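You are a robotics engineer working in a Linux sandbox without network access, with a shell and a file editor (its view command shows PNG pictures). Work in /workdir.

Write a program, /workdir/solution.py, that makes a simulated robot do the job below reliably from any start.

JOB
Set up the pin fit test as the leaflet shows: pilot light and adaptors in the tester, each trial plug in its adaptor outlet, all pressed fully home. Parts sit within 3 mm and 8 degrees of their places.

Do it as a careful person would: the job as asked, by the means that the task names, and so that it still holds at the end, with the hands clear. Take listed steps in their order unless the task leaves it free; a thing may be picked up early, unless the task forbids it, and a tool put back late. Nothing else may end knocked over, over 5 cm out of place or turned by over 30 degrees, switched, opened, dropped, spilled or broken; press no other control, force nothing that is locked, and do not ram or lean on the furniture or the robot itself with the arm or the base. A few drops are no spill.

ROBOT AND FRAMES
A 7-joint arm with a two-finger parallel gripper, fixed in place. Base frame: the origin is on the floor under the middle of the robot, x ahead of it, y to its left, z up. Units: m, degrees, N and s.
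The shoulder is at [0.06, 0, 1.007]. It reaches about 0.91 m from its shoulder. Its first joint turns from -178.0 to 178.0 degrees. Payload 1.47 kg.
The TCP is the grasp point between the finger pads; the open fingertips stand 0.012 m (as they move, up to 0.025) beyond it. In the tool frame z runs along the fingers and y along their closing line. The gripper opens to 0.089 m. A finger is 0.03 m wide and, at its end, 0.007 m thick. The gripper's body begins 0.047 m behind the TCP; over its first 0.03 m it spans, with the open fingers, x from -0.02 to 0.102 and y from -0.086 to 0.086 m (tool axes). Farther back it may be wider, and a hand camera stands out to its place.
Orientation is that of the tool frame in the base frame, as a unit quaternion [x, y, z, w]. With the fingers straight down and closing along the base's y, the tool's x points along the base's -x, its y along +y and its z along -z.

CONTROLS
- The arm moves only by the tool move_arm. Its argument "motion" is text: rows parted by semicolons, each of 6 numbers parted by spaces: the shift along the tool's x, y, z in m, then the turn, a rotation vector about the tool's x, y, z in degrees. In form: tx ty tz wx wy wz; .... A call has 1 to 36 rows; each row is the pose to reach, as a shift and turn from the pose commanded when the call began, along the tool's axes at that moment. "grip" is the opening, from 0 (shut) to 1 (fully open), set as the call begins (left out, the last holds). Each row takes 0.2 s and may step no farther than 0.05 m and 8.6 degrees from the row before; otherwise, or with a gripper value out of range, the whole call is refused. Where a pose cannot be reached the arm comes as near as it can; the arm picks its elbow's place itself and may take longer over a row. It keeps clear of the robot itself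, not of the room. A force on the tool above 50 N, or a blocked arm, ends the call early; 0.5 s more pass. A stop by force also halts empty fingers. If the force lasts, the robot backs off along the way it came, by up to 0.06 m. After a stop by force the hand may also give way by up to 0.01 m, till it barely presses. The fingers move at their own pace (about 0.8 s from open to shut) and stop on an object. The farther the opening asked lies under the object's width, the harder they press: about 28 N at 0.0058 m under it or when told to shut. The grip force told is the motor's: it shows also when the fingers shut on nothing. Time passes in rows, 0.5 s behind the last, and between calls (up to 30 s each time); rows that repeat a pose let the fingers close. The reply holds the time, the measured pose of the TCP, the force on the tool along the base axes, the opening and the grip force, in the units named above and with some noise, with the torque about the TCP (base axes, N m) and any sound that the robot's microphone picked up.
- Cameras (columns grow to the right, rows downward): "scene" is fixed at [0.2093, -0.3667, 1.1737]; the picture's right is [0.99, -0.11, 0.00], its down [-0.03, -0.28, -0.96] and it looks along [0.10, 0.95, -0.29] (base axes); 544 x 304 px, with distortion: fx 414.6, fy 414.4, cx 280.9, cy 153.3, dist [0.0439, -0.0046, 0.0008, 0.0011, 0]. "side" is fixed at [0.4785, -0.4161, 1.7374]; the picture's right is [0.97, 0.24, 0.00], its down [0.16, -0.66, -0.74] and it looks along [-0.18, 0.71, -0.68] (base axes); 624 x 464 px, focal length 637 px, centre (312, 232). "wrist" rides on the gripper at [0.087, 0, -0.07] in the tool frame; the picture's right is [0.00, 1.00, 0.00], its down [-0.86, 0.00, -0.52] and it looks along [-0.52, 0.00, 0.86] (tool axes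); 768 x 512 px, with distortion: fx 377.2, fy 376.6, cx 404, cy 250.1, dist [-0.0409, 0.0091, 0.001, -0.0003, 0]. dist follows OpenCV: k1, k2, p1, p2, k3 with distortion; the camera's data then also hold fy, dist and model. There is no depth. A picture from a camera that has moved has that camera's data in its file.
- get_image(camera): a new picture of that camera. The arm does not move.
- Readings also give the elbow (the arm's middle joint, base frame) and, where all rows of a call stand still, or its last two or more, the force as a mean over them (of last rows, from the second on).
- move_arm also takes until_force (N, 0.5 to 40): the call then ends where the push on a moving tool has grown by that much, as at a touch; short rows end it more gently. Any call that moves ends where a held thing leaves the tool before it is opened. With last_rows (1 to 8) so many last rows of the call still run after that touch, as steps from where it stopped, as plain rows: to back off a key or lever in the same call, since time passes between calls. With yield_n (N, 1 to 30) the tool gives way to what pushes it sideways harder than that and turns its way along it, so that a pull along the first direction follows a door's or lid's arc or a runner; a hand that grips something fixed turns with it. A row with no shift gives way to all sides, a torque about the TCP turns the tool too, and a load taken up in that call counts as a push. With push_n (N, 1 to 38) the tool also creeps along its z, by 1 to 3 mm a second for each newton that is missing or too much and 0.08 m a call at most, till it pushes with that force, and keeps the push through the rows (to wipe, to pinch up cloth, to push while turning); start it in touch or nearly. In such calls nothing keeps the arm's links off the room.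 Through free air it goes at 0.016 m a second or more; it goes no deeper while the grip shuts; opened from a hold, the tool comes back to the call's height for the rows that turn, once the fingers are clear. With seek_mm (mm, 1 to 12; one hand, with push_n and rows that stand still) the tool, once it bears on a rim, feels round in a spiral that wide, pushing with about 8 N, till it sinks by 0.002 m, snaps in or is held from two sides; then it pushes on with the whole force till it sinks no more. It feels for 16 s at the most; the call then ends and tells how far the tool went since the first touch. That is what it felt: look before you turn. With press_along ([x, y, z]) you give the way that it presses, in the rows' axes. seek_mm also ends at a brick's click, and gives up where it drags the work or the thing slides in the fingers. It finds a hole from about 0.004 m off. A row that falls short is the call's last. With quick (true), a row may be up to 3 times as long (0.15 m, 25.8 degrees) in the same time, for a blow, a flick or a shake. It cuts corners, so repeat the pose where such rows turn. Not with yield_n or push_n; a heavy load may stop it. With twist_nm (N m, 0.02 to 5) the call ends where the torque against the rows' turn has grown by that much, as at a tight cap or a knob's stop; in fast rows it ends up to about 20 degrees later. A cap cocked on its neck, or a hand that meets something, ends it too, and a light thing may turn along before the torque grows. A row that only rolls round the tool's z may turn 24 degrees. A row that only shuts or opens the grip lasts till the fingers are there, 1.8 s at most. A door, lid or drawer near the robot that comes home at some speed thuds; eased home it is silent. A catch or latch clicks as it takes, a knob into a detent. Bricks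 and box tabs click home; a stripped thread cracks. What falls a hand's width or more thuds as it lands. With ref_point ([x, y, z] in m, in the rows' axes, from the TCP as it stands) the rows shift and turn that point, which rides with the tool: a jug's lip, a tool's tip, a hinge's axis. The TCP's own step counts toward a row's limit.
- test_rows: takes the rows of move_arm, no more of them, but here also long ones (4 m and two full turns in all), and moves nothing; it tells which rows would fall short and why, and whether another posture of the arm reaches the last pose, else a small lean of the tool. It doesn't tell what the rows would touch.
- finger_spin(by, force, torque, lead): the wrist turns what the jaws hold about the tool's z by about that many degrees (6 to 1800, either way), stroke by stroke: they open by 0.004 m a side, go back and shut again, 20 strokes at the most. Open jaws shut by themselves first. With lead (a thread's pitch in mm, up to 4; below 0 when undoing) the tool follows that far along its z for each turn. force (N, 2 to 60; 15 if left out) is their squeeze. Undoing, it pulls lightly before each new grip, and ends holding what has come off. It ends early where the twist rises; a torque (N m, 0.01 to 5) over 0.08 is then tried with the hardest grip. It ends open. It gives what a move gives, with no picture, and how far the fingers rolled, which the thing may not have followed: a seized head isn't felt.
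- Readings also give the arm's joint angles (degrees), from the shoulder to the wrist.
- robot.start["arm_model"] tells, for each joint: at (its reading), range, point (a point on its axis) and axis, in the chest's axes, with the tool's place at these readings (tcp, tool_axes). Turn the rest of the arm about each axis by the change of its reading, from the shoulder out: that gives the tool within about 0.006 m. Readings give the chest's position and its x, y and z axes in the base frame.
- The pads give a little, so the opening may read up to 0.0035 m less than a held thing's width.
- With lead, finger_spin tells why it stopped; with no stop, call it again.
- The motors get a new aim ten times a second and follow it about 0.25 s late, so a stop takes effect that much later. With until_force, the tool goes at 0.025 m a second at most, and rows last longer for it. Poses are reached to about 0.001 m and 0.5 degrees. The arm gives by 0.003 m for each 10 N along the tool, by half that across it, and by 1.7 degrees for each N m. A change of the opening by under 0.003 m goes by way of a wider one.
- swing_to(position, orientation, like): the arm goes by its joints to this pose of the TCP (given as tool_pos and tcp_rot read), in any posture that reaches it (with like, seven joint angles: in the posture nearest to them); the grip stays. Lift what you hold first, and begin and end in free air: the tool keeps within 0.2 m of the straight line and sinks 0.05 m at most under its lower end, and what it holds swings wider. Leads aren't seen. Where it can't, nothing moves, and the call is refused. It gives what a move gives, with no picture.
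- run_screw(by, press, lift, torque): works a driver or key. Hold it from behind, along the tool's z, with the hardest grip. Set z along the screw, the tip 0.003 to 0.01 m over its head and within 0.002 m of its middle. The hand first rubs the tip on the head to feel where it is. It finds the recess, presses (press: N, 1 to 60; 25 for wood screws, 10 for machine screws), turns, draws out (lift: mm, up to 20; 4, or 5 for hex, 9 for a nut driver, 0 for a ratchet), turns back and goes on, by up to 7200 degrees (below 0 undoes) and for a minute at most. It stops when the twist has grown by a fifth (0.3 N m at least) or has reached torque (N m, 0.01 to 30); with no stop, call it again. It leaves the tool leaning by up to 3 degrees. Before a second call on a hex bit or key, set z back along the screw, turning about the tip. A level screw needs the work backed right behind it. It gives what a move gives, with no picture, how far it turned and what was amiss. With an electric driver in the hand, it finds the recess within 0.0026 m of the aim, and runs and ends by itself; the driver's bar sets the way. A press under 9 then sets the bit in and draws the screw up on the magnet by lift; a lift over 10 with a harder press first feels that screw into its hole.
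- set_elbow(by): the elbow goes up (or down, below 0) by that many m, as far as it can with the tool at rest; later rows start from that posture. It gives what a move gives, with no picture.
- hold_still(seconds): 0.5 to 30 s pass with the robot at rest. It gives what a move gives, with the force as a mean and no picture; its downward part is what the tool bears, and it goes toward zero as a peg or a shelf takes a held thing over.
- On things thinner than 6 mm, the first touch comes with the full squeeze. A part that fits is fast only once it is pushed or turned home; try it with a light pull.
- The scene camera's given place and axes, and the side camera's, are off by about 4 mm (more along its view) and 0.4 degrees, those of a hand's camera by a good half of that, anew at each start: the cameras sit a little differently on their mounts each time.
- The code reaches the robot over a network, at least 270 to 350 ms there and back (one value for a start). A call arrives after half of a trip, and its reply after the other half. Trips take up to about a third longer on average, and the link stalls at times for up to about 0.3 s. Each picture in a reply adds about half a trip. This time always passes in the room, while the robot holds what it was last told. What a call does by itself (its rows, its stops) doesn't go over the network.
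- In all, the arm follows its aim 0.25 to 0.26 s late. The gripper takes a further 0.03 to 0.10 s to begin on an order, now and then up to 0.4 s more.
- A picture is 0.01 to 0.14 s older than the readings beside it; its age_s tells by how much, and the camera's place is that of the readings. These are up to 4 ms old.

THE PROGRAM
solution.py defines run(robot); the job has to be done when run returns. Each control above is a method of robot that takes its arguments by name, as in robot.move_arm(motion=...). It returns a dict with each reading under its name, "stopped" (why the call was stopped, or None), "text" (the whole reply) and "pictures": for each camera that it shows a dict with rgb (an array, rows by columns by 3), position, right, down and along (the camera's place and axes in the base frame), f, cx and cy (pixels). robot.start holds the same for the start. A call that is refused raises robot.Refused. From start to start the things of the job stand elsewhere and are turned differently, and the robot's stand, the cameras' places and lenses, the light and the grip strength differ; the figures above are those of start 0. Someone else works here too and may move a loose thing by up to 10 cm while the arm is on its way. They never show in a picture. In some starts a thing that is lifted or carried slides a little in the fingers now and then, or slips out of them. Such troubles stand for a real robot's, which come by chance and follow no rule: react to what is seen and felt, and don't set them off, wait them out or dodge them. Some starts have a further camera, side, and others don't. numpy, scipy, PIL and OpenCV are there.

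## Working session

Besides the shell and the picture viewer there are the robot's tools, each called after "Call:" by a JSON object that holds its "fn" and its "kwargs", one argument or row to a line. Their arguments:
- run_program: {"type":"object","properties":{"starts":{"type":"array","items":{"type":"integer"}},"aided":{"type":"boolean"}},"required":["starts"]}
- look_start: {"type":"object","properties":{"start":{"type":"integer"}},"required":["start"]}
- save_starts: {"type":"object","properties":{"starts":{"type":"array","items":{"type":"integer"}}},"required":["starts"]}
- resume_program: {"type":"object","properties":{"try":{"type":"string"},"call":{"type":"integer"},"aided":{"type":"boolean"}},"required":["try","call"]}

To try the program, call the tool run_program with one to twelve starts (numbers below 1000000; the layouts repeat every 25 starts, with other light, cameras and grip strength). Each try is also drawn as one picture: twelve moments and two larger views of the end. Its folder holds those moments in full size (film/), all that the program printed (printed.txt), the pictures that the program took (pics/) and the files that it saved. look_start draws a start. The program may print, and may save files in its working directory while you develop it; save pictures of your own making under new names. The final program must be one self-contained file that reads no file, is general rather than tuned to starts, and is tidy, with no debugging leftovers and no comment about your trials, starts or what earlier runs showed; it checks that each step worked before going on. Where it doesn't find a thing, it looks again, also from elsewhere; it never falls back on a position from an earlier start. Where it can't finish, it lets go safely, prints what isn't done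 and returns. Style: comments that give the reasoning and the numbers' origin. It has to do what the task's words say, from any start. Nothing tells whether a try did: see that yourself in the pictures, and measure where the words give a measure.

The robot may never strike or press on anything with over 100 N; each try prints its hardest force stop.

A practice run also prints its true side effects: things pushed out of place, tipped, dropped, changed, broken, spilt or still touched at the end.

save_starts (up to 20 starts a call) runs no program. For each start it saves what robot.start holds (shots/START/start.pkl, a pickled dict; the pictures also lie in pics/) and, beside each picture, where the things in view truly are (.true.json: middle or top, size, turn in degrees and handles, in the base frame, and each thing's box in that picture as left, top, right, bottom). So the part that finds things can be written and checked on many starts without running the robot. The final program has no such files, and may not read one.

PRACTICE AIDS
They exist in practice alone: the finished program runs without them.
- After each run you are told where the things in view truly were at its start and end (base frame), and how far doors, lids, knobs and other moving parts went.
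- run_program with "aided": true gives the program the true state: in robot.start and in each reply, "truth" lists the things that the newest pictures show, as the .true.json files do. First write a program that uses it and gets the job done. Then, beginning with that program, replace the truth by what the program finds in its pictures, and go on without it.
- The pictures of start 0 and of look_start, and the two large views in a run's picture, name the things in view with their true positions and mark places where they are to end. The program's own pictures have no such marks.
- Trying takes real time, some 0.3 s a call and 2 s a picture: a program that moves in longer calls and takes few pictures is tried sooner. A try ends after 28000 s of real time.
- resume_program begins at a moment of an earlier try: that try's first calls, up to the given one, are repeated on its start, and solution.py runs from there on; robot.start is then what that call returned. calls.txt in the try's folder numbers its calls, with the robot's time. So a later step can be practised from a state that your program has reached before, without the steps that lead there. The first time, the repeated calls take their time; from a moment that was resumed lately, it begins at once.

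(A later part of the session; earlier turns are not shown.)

```bash
cd /workdir && cat src/80_scene* src/70_eye*
```

```text
# ---------------------------------------------------------------- knowing where things are

@dataclasses.dataclass(eq=False)
class Part:
    name: str
    colour: str
    shape: Shape
    host: "Part"              # the adaptor that it plugs into; None for the tester
    outlet: tuple             # mm, in the host's frame
    place: np.ndarray = None  # None while it is not known
    last: np.ndarray = None   # where its middle was last known to be
    merit: float = 0.0        # of the fit that gave the place
    home: bool = False
    alarms: int = 0           # how often it seemed to have been moved
    shunned: tuple = ()       # families of holds that failed on it

    def middle(self):
        return carry(self.place, self.shape.middle)

    def put(self, place):
        self.place = place
        self.last = self.last if place is None else self.middle()


def leaflet_steps():
    """The parts in the leaflet's order. The adaptors' bodies point to the leaflet, so their second outlets are the far ones."""
    white = Part("white adaptor", "white", ADAPTOR, None, (-OUTLET_STEP, OUTLET_Y, 0))
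    black = Part("black adaptor", "black", ADAPTOR, None, (OUTLET_STEP, OUTLET_Y, 0))
    far, near = (0, ADAPTOR_PITCH, ADAPTOR_TOP), (0, 0, ADAPTOR_TOP)
    return [Part("pilot light", "orange", PILOT, None, (0, OUTLET_Y, 0)), white, black,
            Part("blue plug", "blue", PLUG, white, far), Part("green plug", "green", PLUG, black, far),
            Part("yellow plug", "yellow", PLUG, white, near), Part("red plug", "red", PLUG, black, near)]


def firmness(axes, weights):
    """A stiffness for refine: weights along and about three axes. A whole outline in one view weighs about 75."""
    both = np.kron(np.diag([1, 0.015]), axes)  # a turn counts by the way of a point 15 mm out
    return both @ np.diag(weights) @ both.T


def bodies(parts):
    return sum((part.shape.body.at(part.place) for part in parts if part.place is not None), Boxes())


class Scene:
    """What is known of the kit and the parts, and the looking that keeps it up to date."""

    # (x, y) in the kit's frame in mm; the camera's heading and rise as seen from there; its distance.
    SURVEY = [((0, -18), -90, 55, 0.24), ((0, -18), 180, 55, 0.24), ((-280, -70), -135, 55, 0.28), ((-250, 20), 170, 65, 0.28),
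              ((-280, -70), 90, 75, 0.28), ((-230, -50), -40, 55, 0.28), ((0, -120), 90, 70, 0.26), ((0, -18), 0, 55, 0.24),
              ((210, -80), -150, 55, 0.28), ((250, -70), 100, 70, 0.28), ((250, -70), -45, 55, 0.28)]

    def __init__(self, arm):
        self.arm, self.eye, self.kit, self.parts = arm, Eye(arm), None, leaflet_steps()
        self.recent = []  # the last close pictures

    def others(self, part):
        return [other for other in self.parts if other is not part]

    def fixed(self, but=None):
        return (GROUND + LEAFLET + PACKS + FENCE).at(self.kit) + bodies(part for part in self.others(but) if part.home)

    def loose(self, but=None):
        return sum((part.shape.solid.at(part.place) for part in self.others(but) if not part.home and part.place is not None), Boxes())

    def airspace(self):
        """All that a travelling arm keeps clear of."""
        return (LEAFLET + FENCE + ANY_PARTS).at(self.kit) + bodies(self.parts)

    def hiders(self, but):
        return (RAISED + LEAFLET).at(self.kit) + bodies(self.others(but))

    def goals(self, part):
        """A plug and the pilot light have like blades, and fit either way round."""
        goal = (self.kit if part.host is None else part.host.place) @ pose(at=np.array(part.outlet) * MM)
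        return [goal] if part.shape is ADAPTOR else [goal, goal @ pose(about("z", 180))]

    def look_from(self, target, heading, rise, span):
        wish = self.kit[:3, :3] @ bearing(heading, rise)
        return self.eye.look(target, span, lambda sides: angle_between(sides, wish) / 12, self.airspace(), LEAFLET.at(self.kit))

    def survey(self, turn=0):
        """Pictures of the whole work place; `turn` moves every viewpoint round by so many degrees."""
        views = [self.look_from(carry(self.kit, np.r_[place, -20] * MM), heading + turn, rise, span)
                 for place, heading, rise, span in self.SURVEY]
        return [view for view in views if view is not None]

    def sightings(self):
        """Rough frames of the tester: from the first pictures, then from higher up, with the arm turned to either side."""
        yield from sorted((spot_tester(View(picture)) for picture in self.arm.robot.start["pictures"].values()), key=lambda found: -found[0])
        first = np.array(self.arm.robot.start["joint angles"])
        for turn in (0, -35, 35, 70, -70):
            for joints in (np.r_[self.arm.joints[0], -25, 0, 95, 0, 70, 0], np.r_[first[0] + turn, -25, 0, 95, 0, 70, 0]):
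                self.arm.swing(self.arm.kin.chain(joints[None])[0][0], joints)
            yield spot_tester(self.eye.snap())

    def find_tester(self):
        """Fix the kit's frame and the camera's seat; returns the pictures taken for that."""
        self.arm.open_to(FULL_GAP)
        # The tester's pattern scores about 0.8, and other things under 0.5; its plates have some 150 edge points a picture.
        for score, self.kit in self.sightings():
            view = self.look_from(self.kit[:3, 3], -90, 60, 0.3) if score > 0.5 else None
            score, kit = spot_tester(view) if view is not None else (0, None)
            if score > 0.5:
                self.kit, _, count = fit_tester([view], kit, self.eye.slip, free_camera=False)
                print("tester", round(score, 2), count)  # DEBUG
                if count > 60:
                    views = [view] + self.survey()
                    self.kit, self.eye.slip, count = fit_tester(views, self.kit, self.eye.slip)
                    print("tester", count, len(views))  # DEBUG
                    self.eye.find_fingers(views)
                    return views
        raise Trouble("the tester was not found")

    def accept(self, part, score, place):
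        # White is also the colour of plates, leaflet and glare, so chance fits reach higher there.
        if score < (0.42 if part.colour == "white" else 0.32):
            return False
        part.put(place)
        part.merit = score
        return True

    def close_views(self, part, centre, count, views=()):
        """More close pictures of a place, from well different sides; low ones show the blades under the pilot light."""
        views = list(views)

        def dislike(sides):
            cost = np.abs(np.degrees(np.arcsin(sides[:, 2])) - (28 if part.shape is PILOT else 45)) / 12
            return cost + sum(np.maximum(0, 75 - angle_between(sides, view.eye - centre)) / 15 for view in views)

        for _ in range(count):
            view = self.eye.look(centre, 0.175, dislike, self.airspace(), self.hiders(part))
            if view is not None:
                views.append(view)
        return views

    def inspect(self, part, centre):
        """Look closely for the part at a place; tells whether it is there. A doubtful fit gets a third picture."""
        self.recent = self.close_views(part, centre, 2)
        score, place = fit_near(part.shape, part.colour, self.recent, centre, self.kit, self.hiders(part))
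        if score > 0.2 and (score < 0.45 or part.shape is PILOT):
            centre = carry(place, part.shape.middle)
            self.recent = self.close_views(part, centre, 1, self.recent)
            score, place = fit_near(part.shape, part.colour, self.recent, centre, self.kit, self.hiders(part))
        return self.accept(part, score, place)

    def candidates(self, part, views):
        """Fits of the part where the views show its colour, the best first: (merit, pose, middle)."""
        fits = []
        for _, centre in spot(part.shape, part.colour, views, self.kit, bodies(self.others(part)), 7 if part.colour == "black" else 3):
            score, place = fit_near(part.shape, part.colour, views, centre, self.kit, self.hiders(part))
            fits.append((score, place, centre if score < 0.2 else carry(place, part.shape.middle)))
            if score > 0.47:
                break
        return sorted(fits, key=lambda fit: -fit[0])

    def locate(self, part):
        """Get the part's place from close pictures: where it was, else round there, else anywhere."""
        if part.place is not None and self.inspect(part, part.middle()):
            return True
        part.put(None)
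        if part.last is not None:
            print(f"looking round for the {part.name}")
            ground = np.r_[part.last[:2], self.kit[2, 3] - 0.02]
            views = [self.look_from(ground, heading, 62, 0.27) for heading in (-150, -30, 90)]
            fits = self.candidates(part, [view for view in views if view is not None])
            if fits and self.inspect(part, fits[0][2]):
                return True
        for turn in (40, -50):
            print(f"looking everywhere for the {part.name}")
            if any(self.inspect(part, centre) for _, _, centre in self.candidates(part, self.survey(turn))[:3]):
                return True
        return False

    def presence(self, part, views):
        """The best merit of the part within a millimetre or two of its place, of the views that show that place from near."""
        hiders, scores = self.hiders(part), []
        for view in views:
            ring = part.middle() + 0.012 * ball(14)
            if np.linalg.norm(view.eye - part.middle()) < 0.3 and np.mean(view.sees(view.project(ring)) & ~hiders.hide(view.eye, ring)) > 0.7:
                near = refine(part.shape, part.colour, [view], part.place[None], (2, 1.5), hiders, stiffness=firmness(np.eye(3), [10] * 6))
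                scores.append(merit(part.shape, part.colour, [view], near, hiders)[0])
        return max(scores, default=None)

    def missing(self, views):
        """The loose parts that the views show to have left their places; one that keeps seeming so is just hard to see."""
        scores = {part: self.presence(part, views) for part in self.parts if not part.home and part.place is not None and part.alarms < 3}
        print("   presence", [(part.colour, round(float(score), 2), round(float(part.merit), 2)) for part, score in scores.items() if score is not None])  # DEBUG
        gone = [part for part, score in scores.items() if score is not None and score < 0.45 * part.merit]
        for part in gone:
            print(f"the {part.name} may have been moved")
            part.alarms += 1
        return gone

    def see_in_hand(self, part, hold):
        """The hold as a picture shows it. The pads centre and square the part, but it can slide and pivot between them."""
        view = self.eye.snap()
        view.clear[:] = 1
        shape, hiders = part.shape, fingers(self.arm.gap + 3 * MM).at(view.tool)
        pad = pose(at=(0, 0, fingertip(self.arm.gap) - 0.008))
        # Along the line of sight one picture tells little, so the guesses spread only across it.
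        sight = unit(pad[:3, 3] - self.eye.seat[:3, 3])
        slides = np.array([(*np.cross(sight, [0, way * MM, 0]), 0, np.radians(turn), 0)
                           for way in (0, -3, 3, -6, 6, -10, 10, -15, 15) for turn in (0, -7, 7, -14, 14, -22, 22, -32, 32)])
        guesses = view.tool @ nudged(pad, slides) @ inverse(pad) @ inverse(hold)
        poses = refine(shape, part.colour, [view], guesses, (3, 2.5, 2, 1.5, 1), hiders, 100, firmness(view.tool[:3, :3], [3, 40, 3, 300, 3, 300]))
        score = merit(shape, part.colour, [view], poses, hiders)
        best = np.argmax(score - 0.012 * unlike(shape, poses, guesses[0]) / MM)
        place = poses[best]
        if shape is PILOT:
            # Only the blades tell how the round body is turned; their edges count in pixels, against a mild doubt of large turns.
            turns = np.arange(-24, 25.0)
            twins = place @ pose(about("z", turns))
            share, seen = support(shape, part.colour, [view], twins, hiders, (PIN,), 80)
            place = twins[np.argmax((share * seen)[:, 0] - 0.02 * turns ** 2)]
        print("   in hand", score[best].round(2), score[0].round(2), ((inverse(view.tool) @ (place - guesses[0]))[:3, 3] / MM).round(1), np.degrees(spin_vector(view.tool[:3, :3].T @ place[:3, :3] @ guesses[0, :3, :3].T @ view.tool[:3, :3])).round(1))  # DEBUG
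        return inverse(place) @ view.tool

    def see_seated(self, part):
        """Take up how a seated adaptor is turned: its blades have a degree or two of play, and the far outlet is 34 mm out."""
        views = self.close_views(part, part.middle(), 2)
        if views:
            flat = firmness(self.kit[:3, :3], [40, 40, 3000, 3000, 3000, 10])
            seen = refine(part.shape, part.colour, views, part.place[None], (2, 1.5, 1), self.hiders(part), stiffness=flat)[0]
            print("   seated", ((inverse(part.place) @ seen)[:3, 3] / MM).round(1), np.degrees(spin_vector((inverse(part.place) @ seen)[:3, :3])).round(1))  # DEBUG
            part.put(seen)


# ---------------------------------------------------------------- looking

DOWNWARD = np.diag([-1.0, 1.0, -1.0])


def leaning(leans, headings, rolls):
    """Tool orientations: pointing down, rolled about its z, then leant towards each heading."""
    tips = [(0, 0)] + [(lean, heading) for lean in leans for heading in headings]
    return np.array([about("z", heading) @ about("y", -lean) @ about("z", roll) @ DOWNWARD
                     for lean, heading in tips for roll in rolls])


def bearing(heading, rise):
    return about("z", heading) @ about("y", -rise) @ [1.0, 0.0, 0.0]


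class Eye:
    """The hand's camera: where to put it, and pictures with its seat on the hand corrected."""

    TURNS = leaning((15, 30, 45), range(0, 360, 30), range(0, 360, 30))
    # Things are looked at 12 degrees off the picture's middle, where the fingers never cover them.
    RAY = np.array([-np.sin(np.radians(19)), 0, np.cos(np.radians(19))])

    def __init__(self, arm):
        self.arm, self.slip, self.pairs = arm, np.eye(4), []
        camera = camera_frame(arm.robot.start["pictures"]["wrist"])
        self.seat = pose((inverse(arm.tool) @ camera)[:3, :3], CAMERA_SEAT)
        self.compare(camera)

    def compare(self, camera):
        """The camera's given places agree with one another to 0.2 mm, but tool_pos strays from them by up to 3 mm: fit that."""
        self.pairs.append((self.arm.reading, camera))
        readings, cameras = (np.array(column) for column in zip(*self.pairs))
        slope = np.concatenate([np.broadcast_to(np.eye(3), (len(readings), 3, 3)), readings[:, :3, :3]], 2).reshape(-1, 6)
        misses = (cameras @ inverse(self.seat) - readings)[:, :3, 3].ravel()
        self.arm.bias = np.linalg.solve(slope.T @ slope + 0.01 * np.eye(6), slope.T @ misses)

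    def find_fingers(self, views):
        """Correct the camera's seat by where the open fingers show: in the mean of many pictures they stand dark on grey."""
        view, mean = views[0], np.mean([view.rgb.mean(-1) for view in views], 0, dtype=np.float32)
        # The outer sides and the ends of both fingers, on the face that is turned to the camera.
        marks = ([((15, side * 53.05, z), (0, side, 0)) for side in (-1, 1) for z in range(-1, 10)]
                 + [((15, side * y, 12.45), (0, 0, 1)) for side in (-1, 1) for y in np.arange(48.5, 52, 0.5)])
        points, outward = (np.array(column, float) for column in zip(*marks))
        points, shift = points * MM, np.zeros(3)
        ray = points - carry(inverse(view.tool), view.eye)
        slope = outward - np.outer(np.sum(outward * ray, 1) / ray[:, 0], [1, 0, 0])
        for reach in (3 * MM, 1.5 * MM):
            places = np.linspace(-reach, reach, 41)
            profile = sample(mean, view.project(carry(view.tool, (points + shift)[:, None] + places[:, None] * outward[:, None])))
            offset, _ = peak(ndimage.gaussian_filter1d(profile, 6 * MM / reach, order=1), places)
            step = np.linalg.lstsq(slope, offset, rcond=None)[0]
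            shift += step
        print("fingers", (shift / MM).round(2), np.std(offset - slope @ step).round(5))  # DEBUG
        if np.std(offset - slope @ step) < 0.4 * MM:
            self.seat = pose(at=-shift) @ self.seat

    def view_of(self, picture, gap):
        view = View(picture, camera_frame(picture) @ inverse(self.seat), gap)
        view.mount(self.slip)
        in_sight = fingers(gap) + Boxes(palm(gap).frames[:4], palm(gap).halves[:4])
        for corners in view.project(in_sight.at(view.tool).corners()).reshape(-1, 8, 2):
            cv2.fillConvexPoly(view.clear, cv2.convexHull(np.round(corners).astype(np.int32)), 0)
        return view

    def snap(self):
        # The arm creeps on for some tenths of a second, and a picture is older than its readings.
        self.arm.wait(1)
        picture = self.arm.robot.get_image(camera="wrist")["pictures"]["wrist"]
        self.compare(camera_frame(picture))
        return self.view_of(picture, self.arm.gap)

    def look(self, target, span, dislike, obstacles, hiders):
        """Take a picture of a point from `span` away; dislike(directions from the point) rates the choices."""
        towards = -self.TURNS @ self.RAY
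        eyes = target + span * towards
        tools = pose(self.TURNS, eyes - self.TURNS @ self.seat[:3, 3])
        boxes = hand(self.arm.gap)
        cost = dislike(towards) + 3 * hiders.hide(target, eyes)
        free = np.nonzero(boxes.clearance(tools, obstacles) > 0.012)[0]
        free = free[np.argsort(cost[free])[:160]]
        joints, strain = self.arm.kin.solve(tools[free])
        cost = cost[free] + 0.6 * strain + np.abs(joints - self.arm.joints).max(1) / 250
        for i in np.argsort(cost)[:6]:
            if np.isfinite(cost[i]) and self.arm.room(joints[i:i + 1], boxes, obstacles)[0] > 0.012:
                try:
                    self.arm.travel(tools[free[i]], joints[i], boxes, obstacles)
                    return self.snap()
                except NoWay:
                    continue
        return None
```

```bash
cd /workdir && cat src/90_job* dev/trace.py dev/lib.py
```

```text
# ---------------------------------------------------------------- the job

class Job(Scene):
    """Takes the parts to their outlets."""

    # The blades slide at 2 to 5 N; the last 4 mm take a firm thumb's push, and snap.
    SLIDING_PUSH, SEATING_PUSHES = 12, (30, 38)

    def __init__(self, arm):
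        super().__init__(arm)
        self.held, self.hold = None, None  # the part between the pads, and the tool in its frame

    def planner(self, part, bold=False, loose=None):
        return Planner(self.arm, part.shape, self.kit, self.fixed(), self.loose(part) if loose is None else loose, bold)

    def plan(self, part, goals, loose=None):
        return (self.planner(part, False, loose).plan(part.place, goals, part.shunned)
                or self.planner(part, True, loose).plan(part.place, goals, part.shunned))

    # ------------------------------------------------------------ taking and leaving

    def pick(self, part, stop):
        arm = self.arm
        arm.open_to(stop.opening)
        arm.travel(stop.above, stop.joints, hand(stop.opening), self.airspace())
        gone = self.missing([self.eye.snap()])
        if gone:
            for other in set(gone) - {part}:
                self.locate(other)
            raise Trouble("planning anew")
        arm.zero_force()
        there = arm.creep(stop.out, 7 * MM) and arm.creep(stop.tool, 4 * MM)
        print("   pick at", ((arm.tool - stop.tool)[:3, 3] / MM).round(1), arm.force.round(1))  # DEBUG
        if there or distance(arm.tool, stop.tool) < 2 * MM:
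            arm.open_to(0)
            arm.wait(2)
            print("   gap", round(arm.gap / MM, 1), "of", round(stop.width / MM, 1), arm.force.round(1))  # DEBUG
            if -4 * MM < arm.gap - stop.width < 2 * MM:  # the pads give by up to 3.5 mm
                self.held, self.hold = part, stop.hold
                part.put(None)
                if arm.creep(shifted(stop.tool, 0.018 * UP), 7 * MM, 12) and arm.creep(stop.above, 0.03, 12):
                    return True
                self.held = None
                part.put(stop.place)
        self.let_go(stop)
        return False

    def let_go(self, stop):
        """Open and come away from a part, the way the fingers slide off it."""
        arm = self.arm
        arm.bear(0)
        arm.open_to(stop.opening)
        self.held = None
        moved = (arm.tool - stop.tool)[:3, 3] * [1, 1, 0]
        if arm.tool[2, 3] < stop.out[2, 3]:
            arm.creep(shifted(stop.out, moved), 7 * MM, 12)
        arm.creep(shifted(stop.above, moved), 0.03, 12)

    def check_hold(self):
        """The narrowest hold is 15.7 mm, across a plug."""
        if self.arm.gap < 0.01:
            raise Trouble(f"the {self.held.name} slipped")

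    def carry_to(self, stop):
        shape = self.held.shape
        self.check_hold()
        self.arm.travel(stop.above, stop.joints, hand(stop.width) + shape.solid.at(inverse(stop.hold)), self.airspace(),
                        carry(inverse(stop.hold), shape.middle))
        self.check_hold()

    def insert(self, stop):
        """Bring the blades into their slots or hole and push them in lightly; tells whether they went in."""
        arm = self.arm
        rim = shifted(stop.place @ stop.hold, BLADE * MM * UP)
        entered = rim[2, 3] - 5 * MM  # well past the slots' chamfers
        arm.zero_force()
        if not arm.creep(shifted(rim, 2 * MM * UP), 7 * MM) and arm.tool[2, 3] > rim[2, 3] + 6 * MM:
            return False
        arm.creep(pose(rim[:3, :3], np.r_[rim[:2, 3], entered]), 2 * MM)
        print("   touch", ((arm.tool - rim)[:3, 3] / MM).round(1), arm.force.round(1))  # DEBUG
        arm.bear(8, entered)
        if arm.tool[2, 3] > entered + MM:
            print("   borne", ((arm.tool - rim)[:3, 3] / MM).round(1), arm.force.round(1))  # DEBUG
            arm.bear(2)
            arm.wait(3, push_n=10, seek_mm=3, press_along=(-UP @ arm.tool[:3, :3]).round(4).tolist())
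            print("   sought", ((arm.tool - rim)[:3, 3] / MM).round(1), arm.force.round(1))  # DEBUG
            if arm.tool[2, 3] > entered + MM:
                return False
        arm.bear(self.SLIDING_PUSH if stop.kind == "outlet" else 4, stop.tool[2, 3] - MM * (stop.kind == "hole"))
        print("   in", ((arm.tool - rim)[:3, 3] / MM).round(1), arm.force.round(1), arm.heard)  # DEBUG
        return arm.tool[2, 3] < entered - 2.5 * MM

    def lay(self, stop):
        """Lower a part till it touches; tells whether that was at about the right height."""
        self.arm.zero_force()
        if self.arm.creep(shifted(stop.tool, 2 * MM * UP), 7 * MM):
            self.arm.creep(shifted(stop.tool, -5 * MM * UP), 1.5 * MM, 1.5)
        print("   laid", ((self.arm.tool - stop.tool)[:3, 3] / MM).round(1), self.arm.force.round(1))  # DEBUG
        return self.arm.tool[2, 3] < stop.tool[2, 3] + 6 * MM

    def leave_at(self, kind, place, width):
        """Carry the held part over a place, see how it sits in the fingers by now, and leave it there; tells whether that worked."""
        part, planners = self.held, [self.planner(self.held, bold) for bold in (False, True)]
        for looks in range(4):
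            stop = planners[0].stop(kind, place, self.hold, width) or planners[1].stop(kind, place, self.hold, width)
            if stop is None:
                return False
            # After a long carry it may have slid once more.
            near = distance(stop.above, self.arm.tool) < 0.02 and turn_between(stop.above, self.arm.tool) < 20
            self.carry_to(stop)
            if looks and near or looks == 3:
                break
            self.hold = self.see_in_hand(part, self.hold)
        done = self.lay(stop) if kind == "ground" else self.insert(stop)
        self.check_hold()
        if done:
            part.put(shifted(place, (self.arm.tool - place @ self.hold)[2, 3] * UP * (kind == "outlet")))
            self.let_go(stop)
        else:
            print(f"the {part.name} did not go in")
            self.arm.bear(0)
            self.arm.creep(shifted(self.arm.tool, 0.012 * UP), 7 * MM, 15)
            self.arm.creep(stop.above, 0.03, 15)
        return done

    def transfer(self, part, plan):
        """Take a part as planned and leave it at the plan's place, or failing that where it can be taken anew.

        Tells whether it is now in its outlet."""
        family, take, leave = plan
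        print("  plan", part.colour, leave.kind, round(take.width / MM), angle_between(take.tool[:3, 2], -UP).round(), angle_between(leave.tool[:3, 2], -UP).round(), (carry(inverse(self.kit), part.middle()) / MM).round())  # DEBUG
        if not self.pick(part, take):
            part.shunned += (family,)
            raise Trouble(f"the fingers did not get hold of the {part.name}")
        places = [(leave.kind, leave.place)] * (3 if leave.kind == "outlet" else 2)
        for kind, place in itertools.chain(places, self.planner(part).waysides(take.place), [("ground", take.place)]):
            try:
                if self.leave_at(kind, place, take.width):
                    part.shunned += (family,) * (place is not leave.place)
                    return kind == "outlet"
            except NoWay as trouble:
                print(trouble)
        raise Trouble(f"no place to leave the {part.name}")

    def recover(self):
        """After any trouble: set down what is still held, and lift the hand over all loose parts."""
        arm = self.arm
        arm.bear(0)
        if self.held is not None:
            self.held.last, self.held = arm.tool[:3, 3], None
            arm.wait(3)
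            if arm.gap > 2.5 * MM:
                self.set_down()
        lowest = hand(arm.gap).at(arm.tool).corners()[:, 2].min()
        lift = self.kit[2, 3] + CEILING * MM + 0.01 - lowest
        if lift > 0:
            arm.creep(shifted(arm.tool, lift * UP), 0.01, 12)

    def set_down(self):
        """Lower whatever hangs in the fingers onto the free strip of board in front of the tester, and open."""
        arm = self.arm
        spots = carry(self.kit, np.array([(x, -85, BOARD_Z) for x in (-75, 75, -45, 45, -105, 105)]) * MM)
        spot = spots[np.argmax(np.minimum(self.loose().gap_to_points(spots), 0.05))]
        over = pose(arm.tool[:3, :3], np.r_[spot[:2], max(arm.tool[2, 3], spot[2] + 0.14)])
        joints, strain = arm.kin.solve(over)
        if np.isfinite(strain[0]):
            with contextlib.suppress(NoWay):
                arm.travel(over, joints[0], hand(arm.gap) + Boxes.spanning((-30, 30, -30, 30, 0, 70)), self.airspace(), np.zeros(3))
        arm.zero_force()
        arm.creep(pose(arm.tool[:3, :3], np.r_[arm.tool[:2, 3], spot[2] + 0.01]), 4 * MM, 2)
        arm.bear(0)
        arm.open_to(arm.gap + 0.012)

    # ------------------------------------------------------------ with the shut fingertips

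    def reach_over(self, points, obstacles):
        """Shut the fingers and bring them over the first point, turned so that they have most room at all of them.

        Returns the tool's pose at the first point, and over it."""
        turns = self.kit[:3, :3] @ leaning((10, 20), range(0, 360, 45), range(0, 360, 15))
        tools = pose(turns[:, None], points - fingertip(0) * turns[:, None, :, 2])
        room = hand(0).clearance(shifted(tools, 1.5 * MM * UP), obstacles, 0.012).reshape(len(turns), -1).min(1)
        above = shifted(tools[:, 0], max(0.025, self.kit[2, 3] + CEILING * MM + 0.012 - points[0, 2]) * UP)
        joints, strain = self.arm.kin.solve(above)
        cost = (strain + angle_between(turns[:, :, 2], -UP) / 8 + np.where(room > MM, 1 - room / 0.012, np.inf)
                + np.abs(joints - self.arm.joints).max(1) / 300)
        best = cost.argmin()
        if np.isinf(cost[best]):
            raise Trouble("no room for the fingertips")
        self.arm.open_to(0)
        self.arm.travel(above[best], joints[best], hand(0), self.airspace())
        self.arm.zero_force()
        return tools[best, 0], above[best]

    def press(self, part):
        """Press a part home over its blades; tells whether its top came down to the height that it has when home."""
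        arm, goal = self.arm, min(self.goals(part), key=lambda goal: turn_between(goal, part.place))
        home, above = self.reach_over(carry(goal, [[0, 0, part.shape.top]]), self.fixed(part) + self.loose(part))
        floor = shifted(home, -4 * MM * UP)
        arm.creep(floor, 3 * MM)
        print("   press touch", ((arm.tool - home)[:3, 3] / MM).round(1), arm.force.round(1))  # DEBUG
        # A top that is more than 11 mm too high belongs to a part whose blades are not in their slots.
        for push in self.SEATING_PUSHES if distance(arm.tool, home) < 11 * MM else ():
            arm.bear(push, floor[2, 3])
            print("   pressed", ((arm.tool - home)[:3, 3] / MM).round(1), arm.force.round(1), arm.heard)  # DEBUG
            if "snap" in arm.heard and arm.tool[2, 3] < home[2, 3] + MM:
                break
        arm.bear(4, floor[2, 3])
        seated = abs(arm.tool[2, 3] - home[2, 3]) < 1.8 * MM
        print("   eased", ((arm.tool - home)[:3, 3] / MM).round(1), arm.force.round(1))  # DEBUG
        arm.bear(0)
        arm.creep(above, 0.015, 12)
        if seated:
            part.put(goal)
        return seated

    def drag(self, part):
        """Draw a part that lies in a corner into the open, with the fingertips on its top."""
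        skin = carry(inverse(self.kit) @ part.place, part.shape.skin)
        on_table = skin[:, 2].min() < (BOARD_Z - 4) * MM
        walls = ((RAISED + LEAFLET + PACKS + (BOARD if on_table else Boxes())).at(self.kit) + self.loose(part)
                 + bodies(other for other in self.parts if other.home))
        ways = np.arange(0, 56, 5)[:, None] * MM * (bearing(np.arange(0, 360, 10), np.array(0)) @ self.kit[:3, :3].T)[:, None]
        room = part.shape.solid.clearance(shifted(part.place, ways), walls, 0.025).reshape(ways.shape[:2])
        # It may slide along what it touches, but not into it, and stays 25 mm inside the edge of what it lies on.
        ground = (TABLE if on_table else BOARD).at(self.kit)
        inside = np.abs(carry(inverse(ground.frames[0]), part.middle() + ways.reshape(-1, 3))[:, :2]) - ground.halves[0, :2]
        inside = inside.max(1).reshape(room.shape)
        free = np.logical_and.accumulate((room > min(room[0, 0], 0) - 0.7 * MM) & (inside < max(inside[0, 0], -0.025) + MM), 1)
        gain = np.where(free, room - 0.08 * np.linalg.norm(ways, axis=2), -np.inf)
        gain[:, :3] = -np.inf
        if np.isinf(gain.max()):
            raise Trouble(f"no hold and no way out for the {part.name}")
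        way = ways.reshape(-1, 3)[gain.argmax()]
        print(f"drawing the {part.name} into the open")
        top = np.r_[part.middle()[:2], self.kit[2, 3] + skin[:, 2].max()]
        tool, above = self.reach_over(np.linspace(top, top + way, 6), self.fixed() + self.loose(part))
        if not self.arm.creep(shifted(tool, -6 * MM * UP), 3 * MM, 2):
            self.arm.bear(5)
            self.arm.shift(way, 2 * MM, push_n=5)
            self.arm.bear(0)
            part.put(shifted(part.place, way))
        self.arm.creep(shifted(above, (self.arm.tool - tool)[:3, 3] * [1, 1, 0]), 0.015, 12)

    # ------------------------------------------------------------ the steps

    def in_outlet(self, part):
        offset = inverse(self.goals(part)[0]) @ part.place
        turn = min(turn_between(goal, part.place) for goal in self.goals(part))
        return np.linalg.norm(offset[:2, 3]) < 3 * MM and offset[2, 3] < 0.01 and (turn < 12 or part.shape is PILOT and offset[2, 2] > 0.98)

    def make_room(self, part):
        """Move aside the loose part that is in the way of the hand or of the part; if none is, the part itself."""
        plan = self.plan(part, self.goals(part), Boxes())
        if plan is None:
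            return self.drag(part)
        _, take, leave = plan
        needed = hand(take.opening).at(take.tool) + hand(leave.opening).at(leave.tool) + part.shape.solid.at(leave.place)
        rivals = [other for other in self.others(part) if not other.home and other.place is not None]
        blocker = min(rivals, key=lambda other: other.shape.solid.clearance(other.place, needed)[0])
        print(f"moving the {blocker.name} out of the way")
        if self.locate(blocker):
            plan = self.plan(blocker, [])
            return self.transfer(blocker, plan) if plan else self.drag(blocker)

    def bring(self, part):
        """One move of the part towards its outlet; tells whether it is in it now."""
        for other in set(self.missing(self.recent)) - {part}:
            self.locate(other)
        covered = part.shape.solid.clearance(self.goals(part)[0], self.loose(part))[0] < 2 * MM
        plan = None if covered else self.plan(part, self.goals(part))
        if plan is None:
            self.make_room(part)
            return False
        return self.transfer(part, plan)

    def plug_in(self, part):
        """Twelve rounds allow for two changes of hold and a good many mishaps."""
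        for _ in range(12):
            try:
                self.recover()
                if not self.locate(part):
                    return
                self.arm.heard = ""
                if (self.in_outlet(part) or self.bring(part)) and self.press(part):
                    part.home = True
                    if part.shape is ADAPTOR:
                        self.see_seated(part)
                    return
            except Trouble as trouble:
                print(trouble)
                if part.home:
                    return

    def doubtful(self):
        """The pilot light and plugs that two last pictures don't show at their places; the plugs vouch for the adaptors."""
        views = [self.look_from(carry(self.kit, [0, 0, 0.03]), heading, 40, 0.24) for heading in (-130, -50)]
        scores = {part: self.presence(part, [view for view in views if view is not None])
                  for part in self.parts if part.home and part.shape is not ADAPTOR}
        print("   final", [score and round(float(score), 2) for score in scores.values()])  # DEBUG
        return [part for part, score in scores.items() if score is not None and score < 0.2]

    def do(self):
        views = self.find_tester()
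        # The plugs and the pilot light are the easiest to tell, and their places then don't lure the adaptors' fits.
        for part in sorted(self.parts, key=lambda part: part.shape is ADAPTOR):
            for score, place, centre in self.candidates(part, views)[:1]:
                if not self.accept(part, score, place):
                    self.inspect(part, centre)
        for _ in range(2):
            for part in self.parts:
                if not part.home and (part.host is None or part.host.home):
                    print("==", part.name, self.arm.reply["time"])  # DEBUG
                    self.plug_in(part)
            self.recover()
            for part in self.doubtful():
                part.home = False
            if all(part.home for part in self.parts):
                return


def run(robot):
    job = Job(Arm(robot))
    try:
        job.do()
    except Trouble as trouble:
        print(trouble)
        if job.kit is not None:
            with contextlib.suppress(Trouble):
                job.recover()
    left = [part.name for part in job.parts if not part.home]
    print(f"not done: {', '.join(left)} not pressed home" if left else "all seven parts are pressed home")


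# ---- development tracing
import pickle as _pickle
_LOG = []
def _wrap(cls, name, after):
    f = getattr(cls, name)
    def g(self, *a, **k):
        r = f(self, *a, **k)
        after(self, r, *a, **k)
        return r
    setattr(cls, name, g)
def _pic(self, view, picture, gap):
    view.index = len(_LOG)
    _LOG.append(dict(tag='pic', pic=dict(picture, rgb=cv2.imencode('.jpg', picture['rgb'], [cv2.IMWRITE_JPEG_QUALITY, 97, cv2.IMWRITE_JPEG_SAMPLING_FACTOR, cv2.IMWRITE_JPEG_SAMPLING_FACTOR_444])[1]), gap=gap, time=self.arm.reply['time']))
_wrap(Eye, 'view_of', _pic)
def _acc(self, r, part, score, place):
    _LOG.append(dict(tag='fit', name=part.name, score=score, place=place, ok=r))
    if not r: print('   low fit', part.name, round(score, 2))
_wrap(Scene, 'accept', _acc)
_wrap(Scene, 'see_in_hand', lambda self, r, part, hold: _LOG.append(dict(tag='hand', name=part.name, before=hold, after=r)))
_call = Arm.call
def _traced(self, control, **k):
    before = (self.tool, self.joints, self.gap)
    try:
        r = _call(self, control, **k)
    except Trouble as t:
        _LOG.append(dict(tag='refused', before=before, args=k, why=str(t))); raise
    _LOG.append(dict(tag='call', args=k, tool=self.tool, q=self.joints, force=self.force, gap=self.gap, time=self.reply['time'], stopped=self.reply['stopped'], text=self.reply['text'][-300:] if 'seek_mm' in k or not r else ''))
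    return r
Arm.call = _traced
_travel = Arm.travel
def _travelled(self, target, goal, hand, obstacles, load=None):
    try:
        return _travel(self, target, goal, hand, obstacles, load)
    except NoWay:
        print('   no way', load is not None)
        _LOG.append(dict(tag='noway', q=self.joints, goal=goal, hand=(hand.frames, hand.halves), obstacles=(obstacles.frames, obstacles.halves), load=load)); raise
Arm.travel = _travelled
def run(robot):
    import contextlib, io, traceback, time
    job, out, t0 = Job(Arm(robot)), io.StringIO(), time.time()
    try:
        with contextlib.redirect_stdout(out):
            job.do()
    except Exception:
        out.write(traceback.format_exc()); raise
    finally:
        open('notes.txt', 'w').write(out.getvalue())
        print('home', sum(p.home for p in job.parts), 'real %.0f' % (time.time() - t0))
        _pickle.dump(dict(log=_LOG, kit=job.kit, slip=job.eye.slip, seat=job.eye.seat, parts={p.name: (p.place, p.home) for p in job.parts},
                          start={k: v for k, v in robot.start.items() if k != 'pictures'}), open('trace.pkl', 'wb'))
import glob,pickle,time,sys,json,os
for f in sorted(glob.glob('/workdir/src/*.py')): exec(compile(open(f).read(),f,'exec'))
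sys.path.insert(0,'/workdir/dev')
from mont import mont,crop
np.set_printoptions(suppress=True,precision=4,linewidth=170)
def rect(v,B,z,x0,x1,y0,y1,s):
    X,Y=np.meshgrid(np.arange(x0,x1,s),np.arange(y1,y0,-s))
    P=np.stack([X,Y,np.full_like(X,z)],-1)*MM@B[:3,:3].T+B[:3,3]
    uv=v.project(P).astype(np.float32)
    return np.clip(cv2.remap(v.rgb,uv[...,0],uv[...,1],cv2.INTER_CUBIC),0,255).astype(np.uint8)
def grid(im,x0,x1,y0,y1,s,step=10,lab=20):
    im=im.copy()
    for x in np.arange(np.ceil(x0/step)*step,x1,step):
        for y in np.arange(np.ceil(y0/step)*step,y1,step):
            cv2.circle(im,(int(round((x-x0)/s)),int(round((y1-y)/s))),1,(255,0,255),-1)
    for x in np.arange(np.ceil(x0/lab)*lab,x1,lab): cv2.putText(im,'%d'%x,(int((x-x0)/s)-10,12),0,0.4,(255,255,0),1)
    for y in np.arange(np.ceil(y0/lab)*lab,y1,lab): cv2.putText(im,'%d'%y,(0,int((y1-y)/s)+4),0,0.4,(255,255,0),1)
    return im
def load(path):
    D=pickle.load(open(path,'rb'))
    class Fake: pass
    e=Eye.__new__(Eye); e.seat=D['seat']; e.slip=D['slip']
    for l in D['log']:
        l['pic']['rgb']=cv2.imdecode(l['pic']['rgb'],1); l['view']=e.view_of(l['pic'],l['gap'])
    D['eye']=e
    return D
def truekit(D):
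    k=D['kit']; yaw=round(np.degrees(np.arctan2(k[1,0],k[0,0]))/45)*45
    R=about('z',yaw); p=k[:3,3]@R
    p=np.array([np.round((p[0]-0.04)/0.05)*0.05+0.04,np.round((p[1]-0.010)/0.05)*0.05+0.0102,0.7983])
    return pose(R,R@p)
def truths(D):
    out={}
    T=truekit(D); fix=D['kit']@inverse(T)
    for l in [D['start']]+D['log']:
        for t in l['truth']:
            if any(k in t['name'] for k in ('trial','adaptor','pilot')):
                out[t['name']]=dict(t,c=carry(fix,np.array(t['centre'])))
    return out
def cut(v,c,half=0.05,size=400):
    uv=v.project(c); r=half*v.focal[0]/((c-v.eye)@v.frame[:3,2])
    s=size/(2*r)
    M=np.array([[s,0,size/2-s*uv[0]],[0,s,size/2-s*uv[1]]])
    return np.clip(cv2.warpAffine(v.rgb,M,(size,size),flags=cv2.INTER_CUBIC),0,255).astype(np.uint8),M
def tile(ims,n):
    ims=list(ims)
    while len(ims)%n: ims.append(np.zeros_like(ims[0]))
    return np.vstack([np.hstack(ims[i:i+n]) for i in range(0,len(ims),n)])
def save(name,im): cv2.imwrite('/workdir/v/'+name+'.png',im[...,::-1])
NAMES={'orange pilot light':('orange',PILOT),'white twin adaptor':('white',ADAPTOR),'black twin adaptor':('black',ADAPTOR),
 'blue trial plug':('blue',PLUG),'green trial plug':('green',PLUG),'yellow trial plug':('yellow',PLUG),'red trial plug':('red',PLUG)}
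def overlay(v,shape,P,half=0.045,size=300,c=None):
    c=carry(P,shape.middle) if c is None else c
    im,M=cut(v,c,half,size)
    at,out,kind,_=shape.contour(carry(inverse(P),v.eye)[None],160)
    uv=v.project(carry(P,at[0]))@M[:,:2].T+M[:,2]
    for p,k in zip(uv,kind[0]): cv2.circle(im,(int(round(p[0]*4)),int(round(p[1]*4))),3,[(255,0,255),(0,255,255),(255,255,0),(0,255,0)][k],-1,cv2.LINE_AA,2)
    return im
def box_centre(shape):
    c=shape.solid.corners(); return (c.min(0)+c.max(0))/2
def logs(s): return load(sorted(glob.glob(f'/workdir/runs/0[01]*_start{s}/log.pkl'))[-1])
def trace(path):
    D=pickle.load(open(path+'/trace.pkl','rb'))
    e=Eye.__new__(Eye); e.seat=D['seat']; e.slip=D['slip']; D['eye']=e
    def view(i):
        l=D['log'][i]; return e.view_of(dict(l['pic'],rgb=cv2.imdecode(l['pic']['rgb'],1)),l['gap'])
    D['view']=view
    return D
PARTS={p.name:p for p in leaflet_steps()}
def draw(im,M,v,shape,P,col):
    at,out,kind,_=shape.contour(carry(inverse(P),v.eye)[None],200)
    for p in v.project(carry(P,at[0]))@M[:,:2].T+M[:,2]: cv2.circle(im,(int(round(p[0]*4)),int(round(p[1]*4))),3,col,-1,cv2.LINE_AA,2)
```

Call:
{"fn": "run_program", "kwargs": {
  "starts": [0,4,2,7]
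}}

```text
start 0: the program ran to its end; ended at 1540 s after 1026 calls; force stops 0; side effects: none; picture: runs/013_start0/film.png
truly, at the start (base frame, m): orange pilot light middle [0.22, 0.508, 0.786], turned -49.0 degrees; white twin adaptor middle [0.123, 0.74, 0.772], turned 104.0 degrees; black twin adaptor middle [0.545, 0.406, 0.772], turned -121.0 degrees; blue trial plug middle [0.223, 0.59, 0.77], turned -172.0 degrees; green trial plug middle [0.407, 0.294, 0.779], turned -16.0 degrees; yellow trial plug middle [0.419, 0.431, 0.77], turned -58.0 degrees; red trial plug middle [0.16, 0.542, 0.779], turned -83.0 degrees; pin fit test work board middle [0.318, 0.545, 0.765], turned -45.0 degrees; pin fit tester middle [0.352, 0.579, 0.78], turned -45.0 degrees
truly, at the end (base frame, m): orange pilot light middle [0.341, 0.567, 0.807], turned 134.0 degrees; white twin adaptor middle [0.306, 0.626, 0.804], turned -45.0 degrees; black twin adaptor middle [0.4, 0.533, 0.804], turned -45.0 degrees; blue trial plug middle [0.318, 0.638, 0.839], turned 135.0 degrees; green trial plug middle [0.411, 0.544, 0.839], turned -45.0 degrees; yellow trial plug middle [0.294, 0.614, 0.839], turned 135.0 degrees; red trial plug middle [0.387, 0.52, 0.839], turned -45.0 degrees; pin fit tester middle [0.352, 0.579, 0.78], turned -45.0 degrees; pin fit test work board middle [0.318, 0.545, 0.765], turned -45.0 degrees; pin fit test leaflet middle [0.491, 0.658, 0.883], turned -45.0 degrees
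truly, parts that move: white sample box inner wall turns from 90 (shut) to 0 (open) degrees: 0 at the start, 0 to 0 on the way, 0 at the end; white sample box left front ear turns from 90 (shut) to 0 (open) degrees: -0 at the start, -0 to -0 on the way, -0 at the end; white sample box wall top turns from 90 (shut) to 0 (open) degrees: -0 at the start, -0 to -0 on the way, -0 at the end; white sample box front wall turns from 90 (shut) to 0 (open) degrees: -0 at the start, -0 to -0 on the way, -0 at the end; white sample box left side turns from 90 (shut) to 0 (open) degrees: -0 at the start, -0 to -0 on the way, -0 at the end; white sample box right front ear turns from 90 (shut) to 0 (open) degrees: -0 at the start, -0 to -0 on the way, -0 at the end; red wire root turns from -90 (shut) to 90 (open) degrees: -0 at the start, -0 to -0 on the way, -0 at the end
home 7 real 2564

start 4: the program ran to its end; ended at 1614 s after 1097 calls; force stops 0; side effects: none; picture: runs/013_start4/film.png
truly, at the start (base frame, m): orange pilot light middle [0.252, 0.513, 0.774], turned -97.0 degrees; white twin adaptor middle [0.397, 0.48, 0.778], turned 53.0 degrees; black twin adaptor middle [0.61, 0.188, 0.77], turned -16.0 degrees; blue trial plug middle [0.307, 0.586, 0.791], turned -67.0 degrees; green trial plug middle [0.722, 0.251, 0.779], turned -39.0 degrees; yellow trial plug middle [0.592, 0.322, 0.776], turned 101.0 degrees; red trial plug middle [0.382, 0.406, 0.77], turned 130.0 degrees
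truly, at the end (base frame, m): orange pilot light middle [0.517, 0.461, 0.807], turned -44.0 degrees; white twin adaptor middle [0.483, 0.52, 0.804], turned -45.0 degrees; black twin adaptor middle [0.576, 0.427, 0.804], turned -45.0 degrees; blue trial plug middle [0.225, 0.6, 0.758], turned -13.0 degrees; green trial plug middle [0.588, 0.439, 0.839], turned 135.0 degrees; yellow trial plug middle [0.471, 0.508, 0.839], turned -45.0 degrees; red trial plug middle [0.564, 0.415, 0.839], turned 135.0 degrees; pin fit tester middle [0.529, 0.473, 0.78], turned -45.0 degrees; pin fit test work board middle [0.495, 0.439, 0.765], turned -45.0 degrees; pin fit test leaflet middle [0.667, 0.552, 0.883], turned -45.0 degrees
truly, parts that move: white sample box inner wall turns from 90 (shut) to 0 (open) degrees: 0 at the start, 0 to 0 on the way, 0 at the end; white sample box wall top turns from 90 (shut) to 0 (open) degrees: -0 at the start, -0 to -0 on the way, -0 at the end; white sample box left front ear turns from 90 (shut) to 0 (open) degrees: -0 at the start, -0 to -0 on the way, -0 at the end; white sample box front wall turns from 90 (shut) to 0 (open) degrees: -0 at the start, -0 to -0 on the way, -0 at the end; white sample box right front ear turns from 90 (shut) to 0 (open) degrees: -0 at the start, -0 to -0 on the way, -0 at the end; white sample box left side turns from 90 (shut) to 0 (open) degrees: -0 at the start, -0 to -0 on the way, -0 at the end
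home 6 real 2686

start 2: the program ran to its end; ended at 1790 s after 1180 calls; force stops 0; side effects: none; picture: runs/013_start2/film.png
truly, at the start (base frame, m): orange pilot light middle [0.319, 0.686, 0.786], turned -80.0 degrees; white twin adaptor middle [0.358, 0.589, 0.785], turned 19.0 degrees; black twin adaptor middle [0.567, 0.361, 0.78], turned 41.0 degrees; blue trial plug middle [0.409, 0.632, 0.77], turned -30.0 degrees; green trial plug middle [0.567, 0.201, 0.779], turned 22.0 degrees; yellow trial plug middle [0.617, 0.275, 0.77], turned -27.0 degrees; red trial plug middle [0.238, 0.688, 0.779], turned 154.0 degrees; pin fit test work board middle [0.459, 0.474, 0.765], turned -45.0 degrees; pin fit tester middle [0.493, 0.508, 0.78], turned -45.0 degrees; pin fit test leaflet middle [0.632, 0.587, 0.883], turned -45.0 degrees
truly, at the end (base frame, m): orange pilot light middle [0.482, 0.497, 0.807], turned 135.0 degrees; white twin adaptor middle [0.448, 0.555, 0.804], turned -45.0 degrees; black twin adaptor middle [0.541, 0.462, 0.804], turned -45.0 degrees; blue trial plug middle [0.46, 0.567, 0.839], turned 135.0 degrees; green trial plug middle [0.553, 0.474, 0.839], turned 135.0 degrees; yellow trial plug middle [0.366, 0.487, 0.77], turned -45.0 degrees; red trial plug middle [0.529, 0.45, 0.839], turned 135.0 degrees; pin fit tester middle [0.493, 0.508, 0.78], turned -45.0 degrees; pin fit test work board middle [0.459, 0.474, 0.765], turned -45.0 degrees; pin fit test leaflet middle [0.632, 0.587, 0.883], turned -45.0 degrees
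truly, parts that move: white sample box inner wall turns from 90 (shut) to 0 (open) degrees: 0 at the start, 0 to 0 on the way, 0 at the end; white sample box wall top turns from 90 (shut) to 0 (open) degrees: -0 at the start, -0 to -0 on the way, -0 at the end; white sample box left front ear turns from 90 (shut) to 0 (open) degrees: -0 at the start, -0 to -0 on the way, -0 at the end; white sample box front wall turns from 90 (shut) to 0 (open) degrees: -0 at the start, -0 to -0 on the way, -0 at the end; white sample box right front ear turns from 90 (shut) to 0 (open) degrees: -0 at the start, -0 to -0 on the way, -0 at the end; white sample box left side turns from 90 (shut) to 0 (open) degrees: -0 at the start, -0 to -0 on the way, -0 at the end
home 6 real 2776

start 7: the program ran to its end; ended at 3858 s after 2475 calls; force stops 0; side effects: none; picture: runs/013_start7/film.png
truly, at the start (base frame, m): orange pilot light middle [0.442, 0.503, 0.786], turned 178.0 degrees; white twin adaptor middle [0.114, 0.542, 0.78], turned 88.0 degrees; black twin adaptor middle [0.338, 0.453, 0.779], turned -2.0 degrees; blue trial plug middle [0.259, 0.455, 0.77], turned 5.0 degrees; green trial plug middle [0.24, 0.525, 0.77], turned 37.0 degrees; yellow trial plug middle [0.49, 0.597, 0.77], turned -10.0 degrees; red trial plug middle [0.145, 0.683, 0.779], turned -14.0 degrees; pink plug pack middle [-0.04, 0.502, 0.759], turned 0.0 degrees; pin fit test work board middle [0.34, 0.56, 0.765], turned 0.0 degrees; pin fit tester middle [0.34, 0.608, 0.78], turned 0.0 degrees; blue fuse pack middle [-0.04, 0.572, 0.759], turned 0.0 degrees
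truly, at the end (base frame, m): orange pilot light middle [0.343, 0.595, 0.807], turned -178.0 degrees; white twin adaptor middle [0.276, 0.611, 0.804], turned 1.0 degrees; black twin adaptor middle [0.408, 0.614, 0.804], turned 2.0 degrees; blue trial plug middle [0.261, 0.447, 0.767], turned 0.0 degrees; green trial plug middle [0.408, 0.63, 0.839], turned -178.0 degrees; yellow trial plug middle [0.277, 0.593, 0.839], turned 0.0 degrees; red trial plug middle [0.409, 0.597, 0.839], turned 1.0 degrees; pin fit tester middle [0.342, 0.611, 0.78], turned 1.0 degrees; pin fit test work board middle [0.341, 0.561, 0.765], turned 0.0 degrees; pin fit test leaflet middle [0.382, 0.762, 0.883], turned 0.0 degrees
truly, parts that move: white sample box inner wall turns from 90 (shut) to 0 (open) degrees: 0 at the start, 0 to 0 on the way, 0 at the end; white sample box wall top turns from 90 (shut) to 0 (open) degrees: -0 at the start, -0 to -0 on the way, -0 at the end; white sample box left front ear turns from 90 (shut) to 0 (open) degrees: -0 at the start, -0 to -0 on the way, -0 at the end; white sample box front wall turns from 90 (shut) to 0 (open) degrees: -0 at the start, -0 to -0 on the way, -0 at the end; white sample box right front ear turns from 90 (shut) to 0 (open) degrees: -0 at the start, -0 to -0 on the way, -0 at the end; white sample box left side turns from 90 (shut) to 0 (open) degrees: -0 at the start, -0 to -0 on the way, -0 at the end; red wire root turns from -90 (shut) to 90 (open) degrees: -0 at the start, -0 to -0 on the way, -0 at the end; red wire turns from -90 (shut) to 90 (open) degrees: -0 at the start, -0 to -0 on the way, -0 at the end
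home 2 real 6519
```

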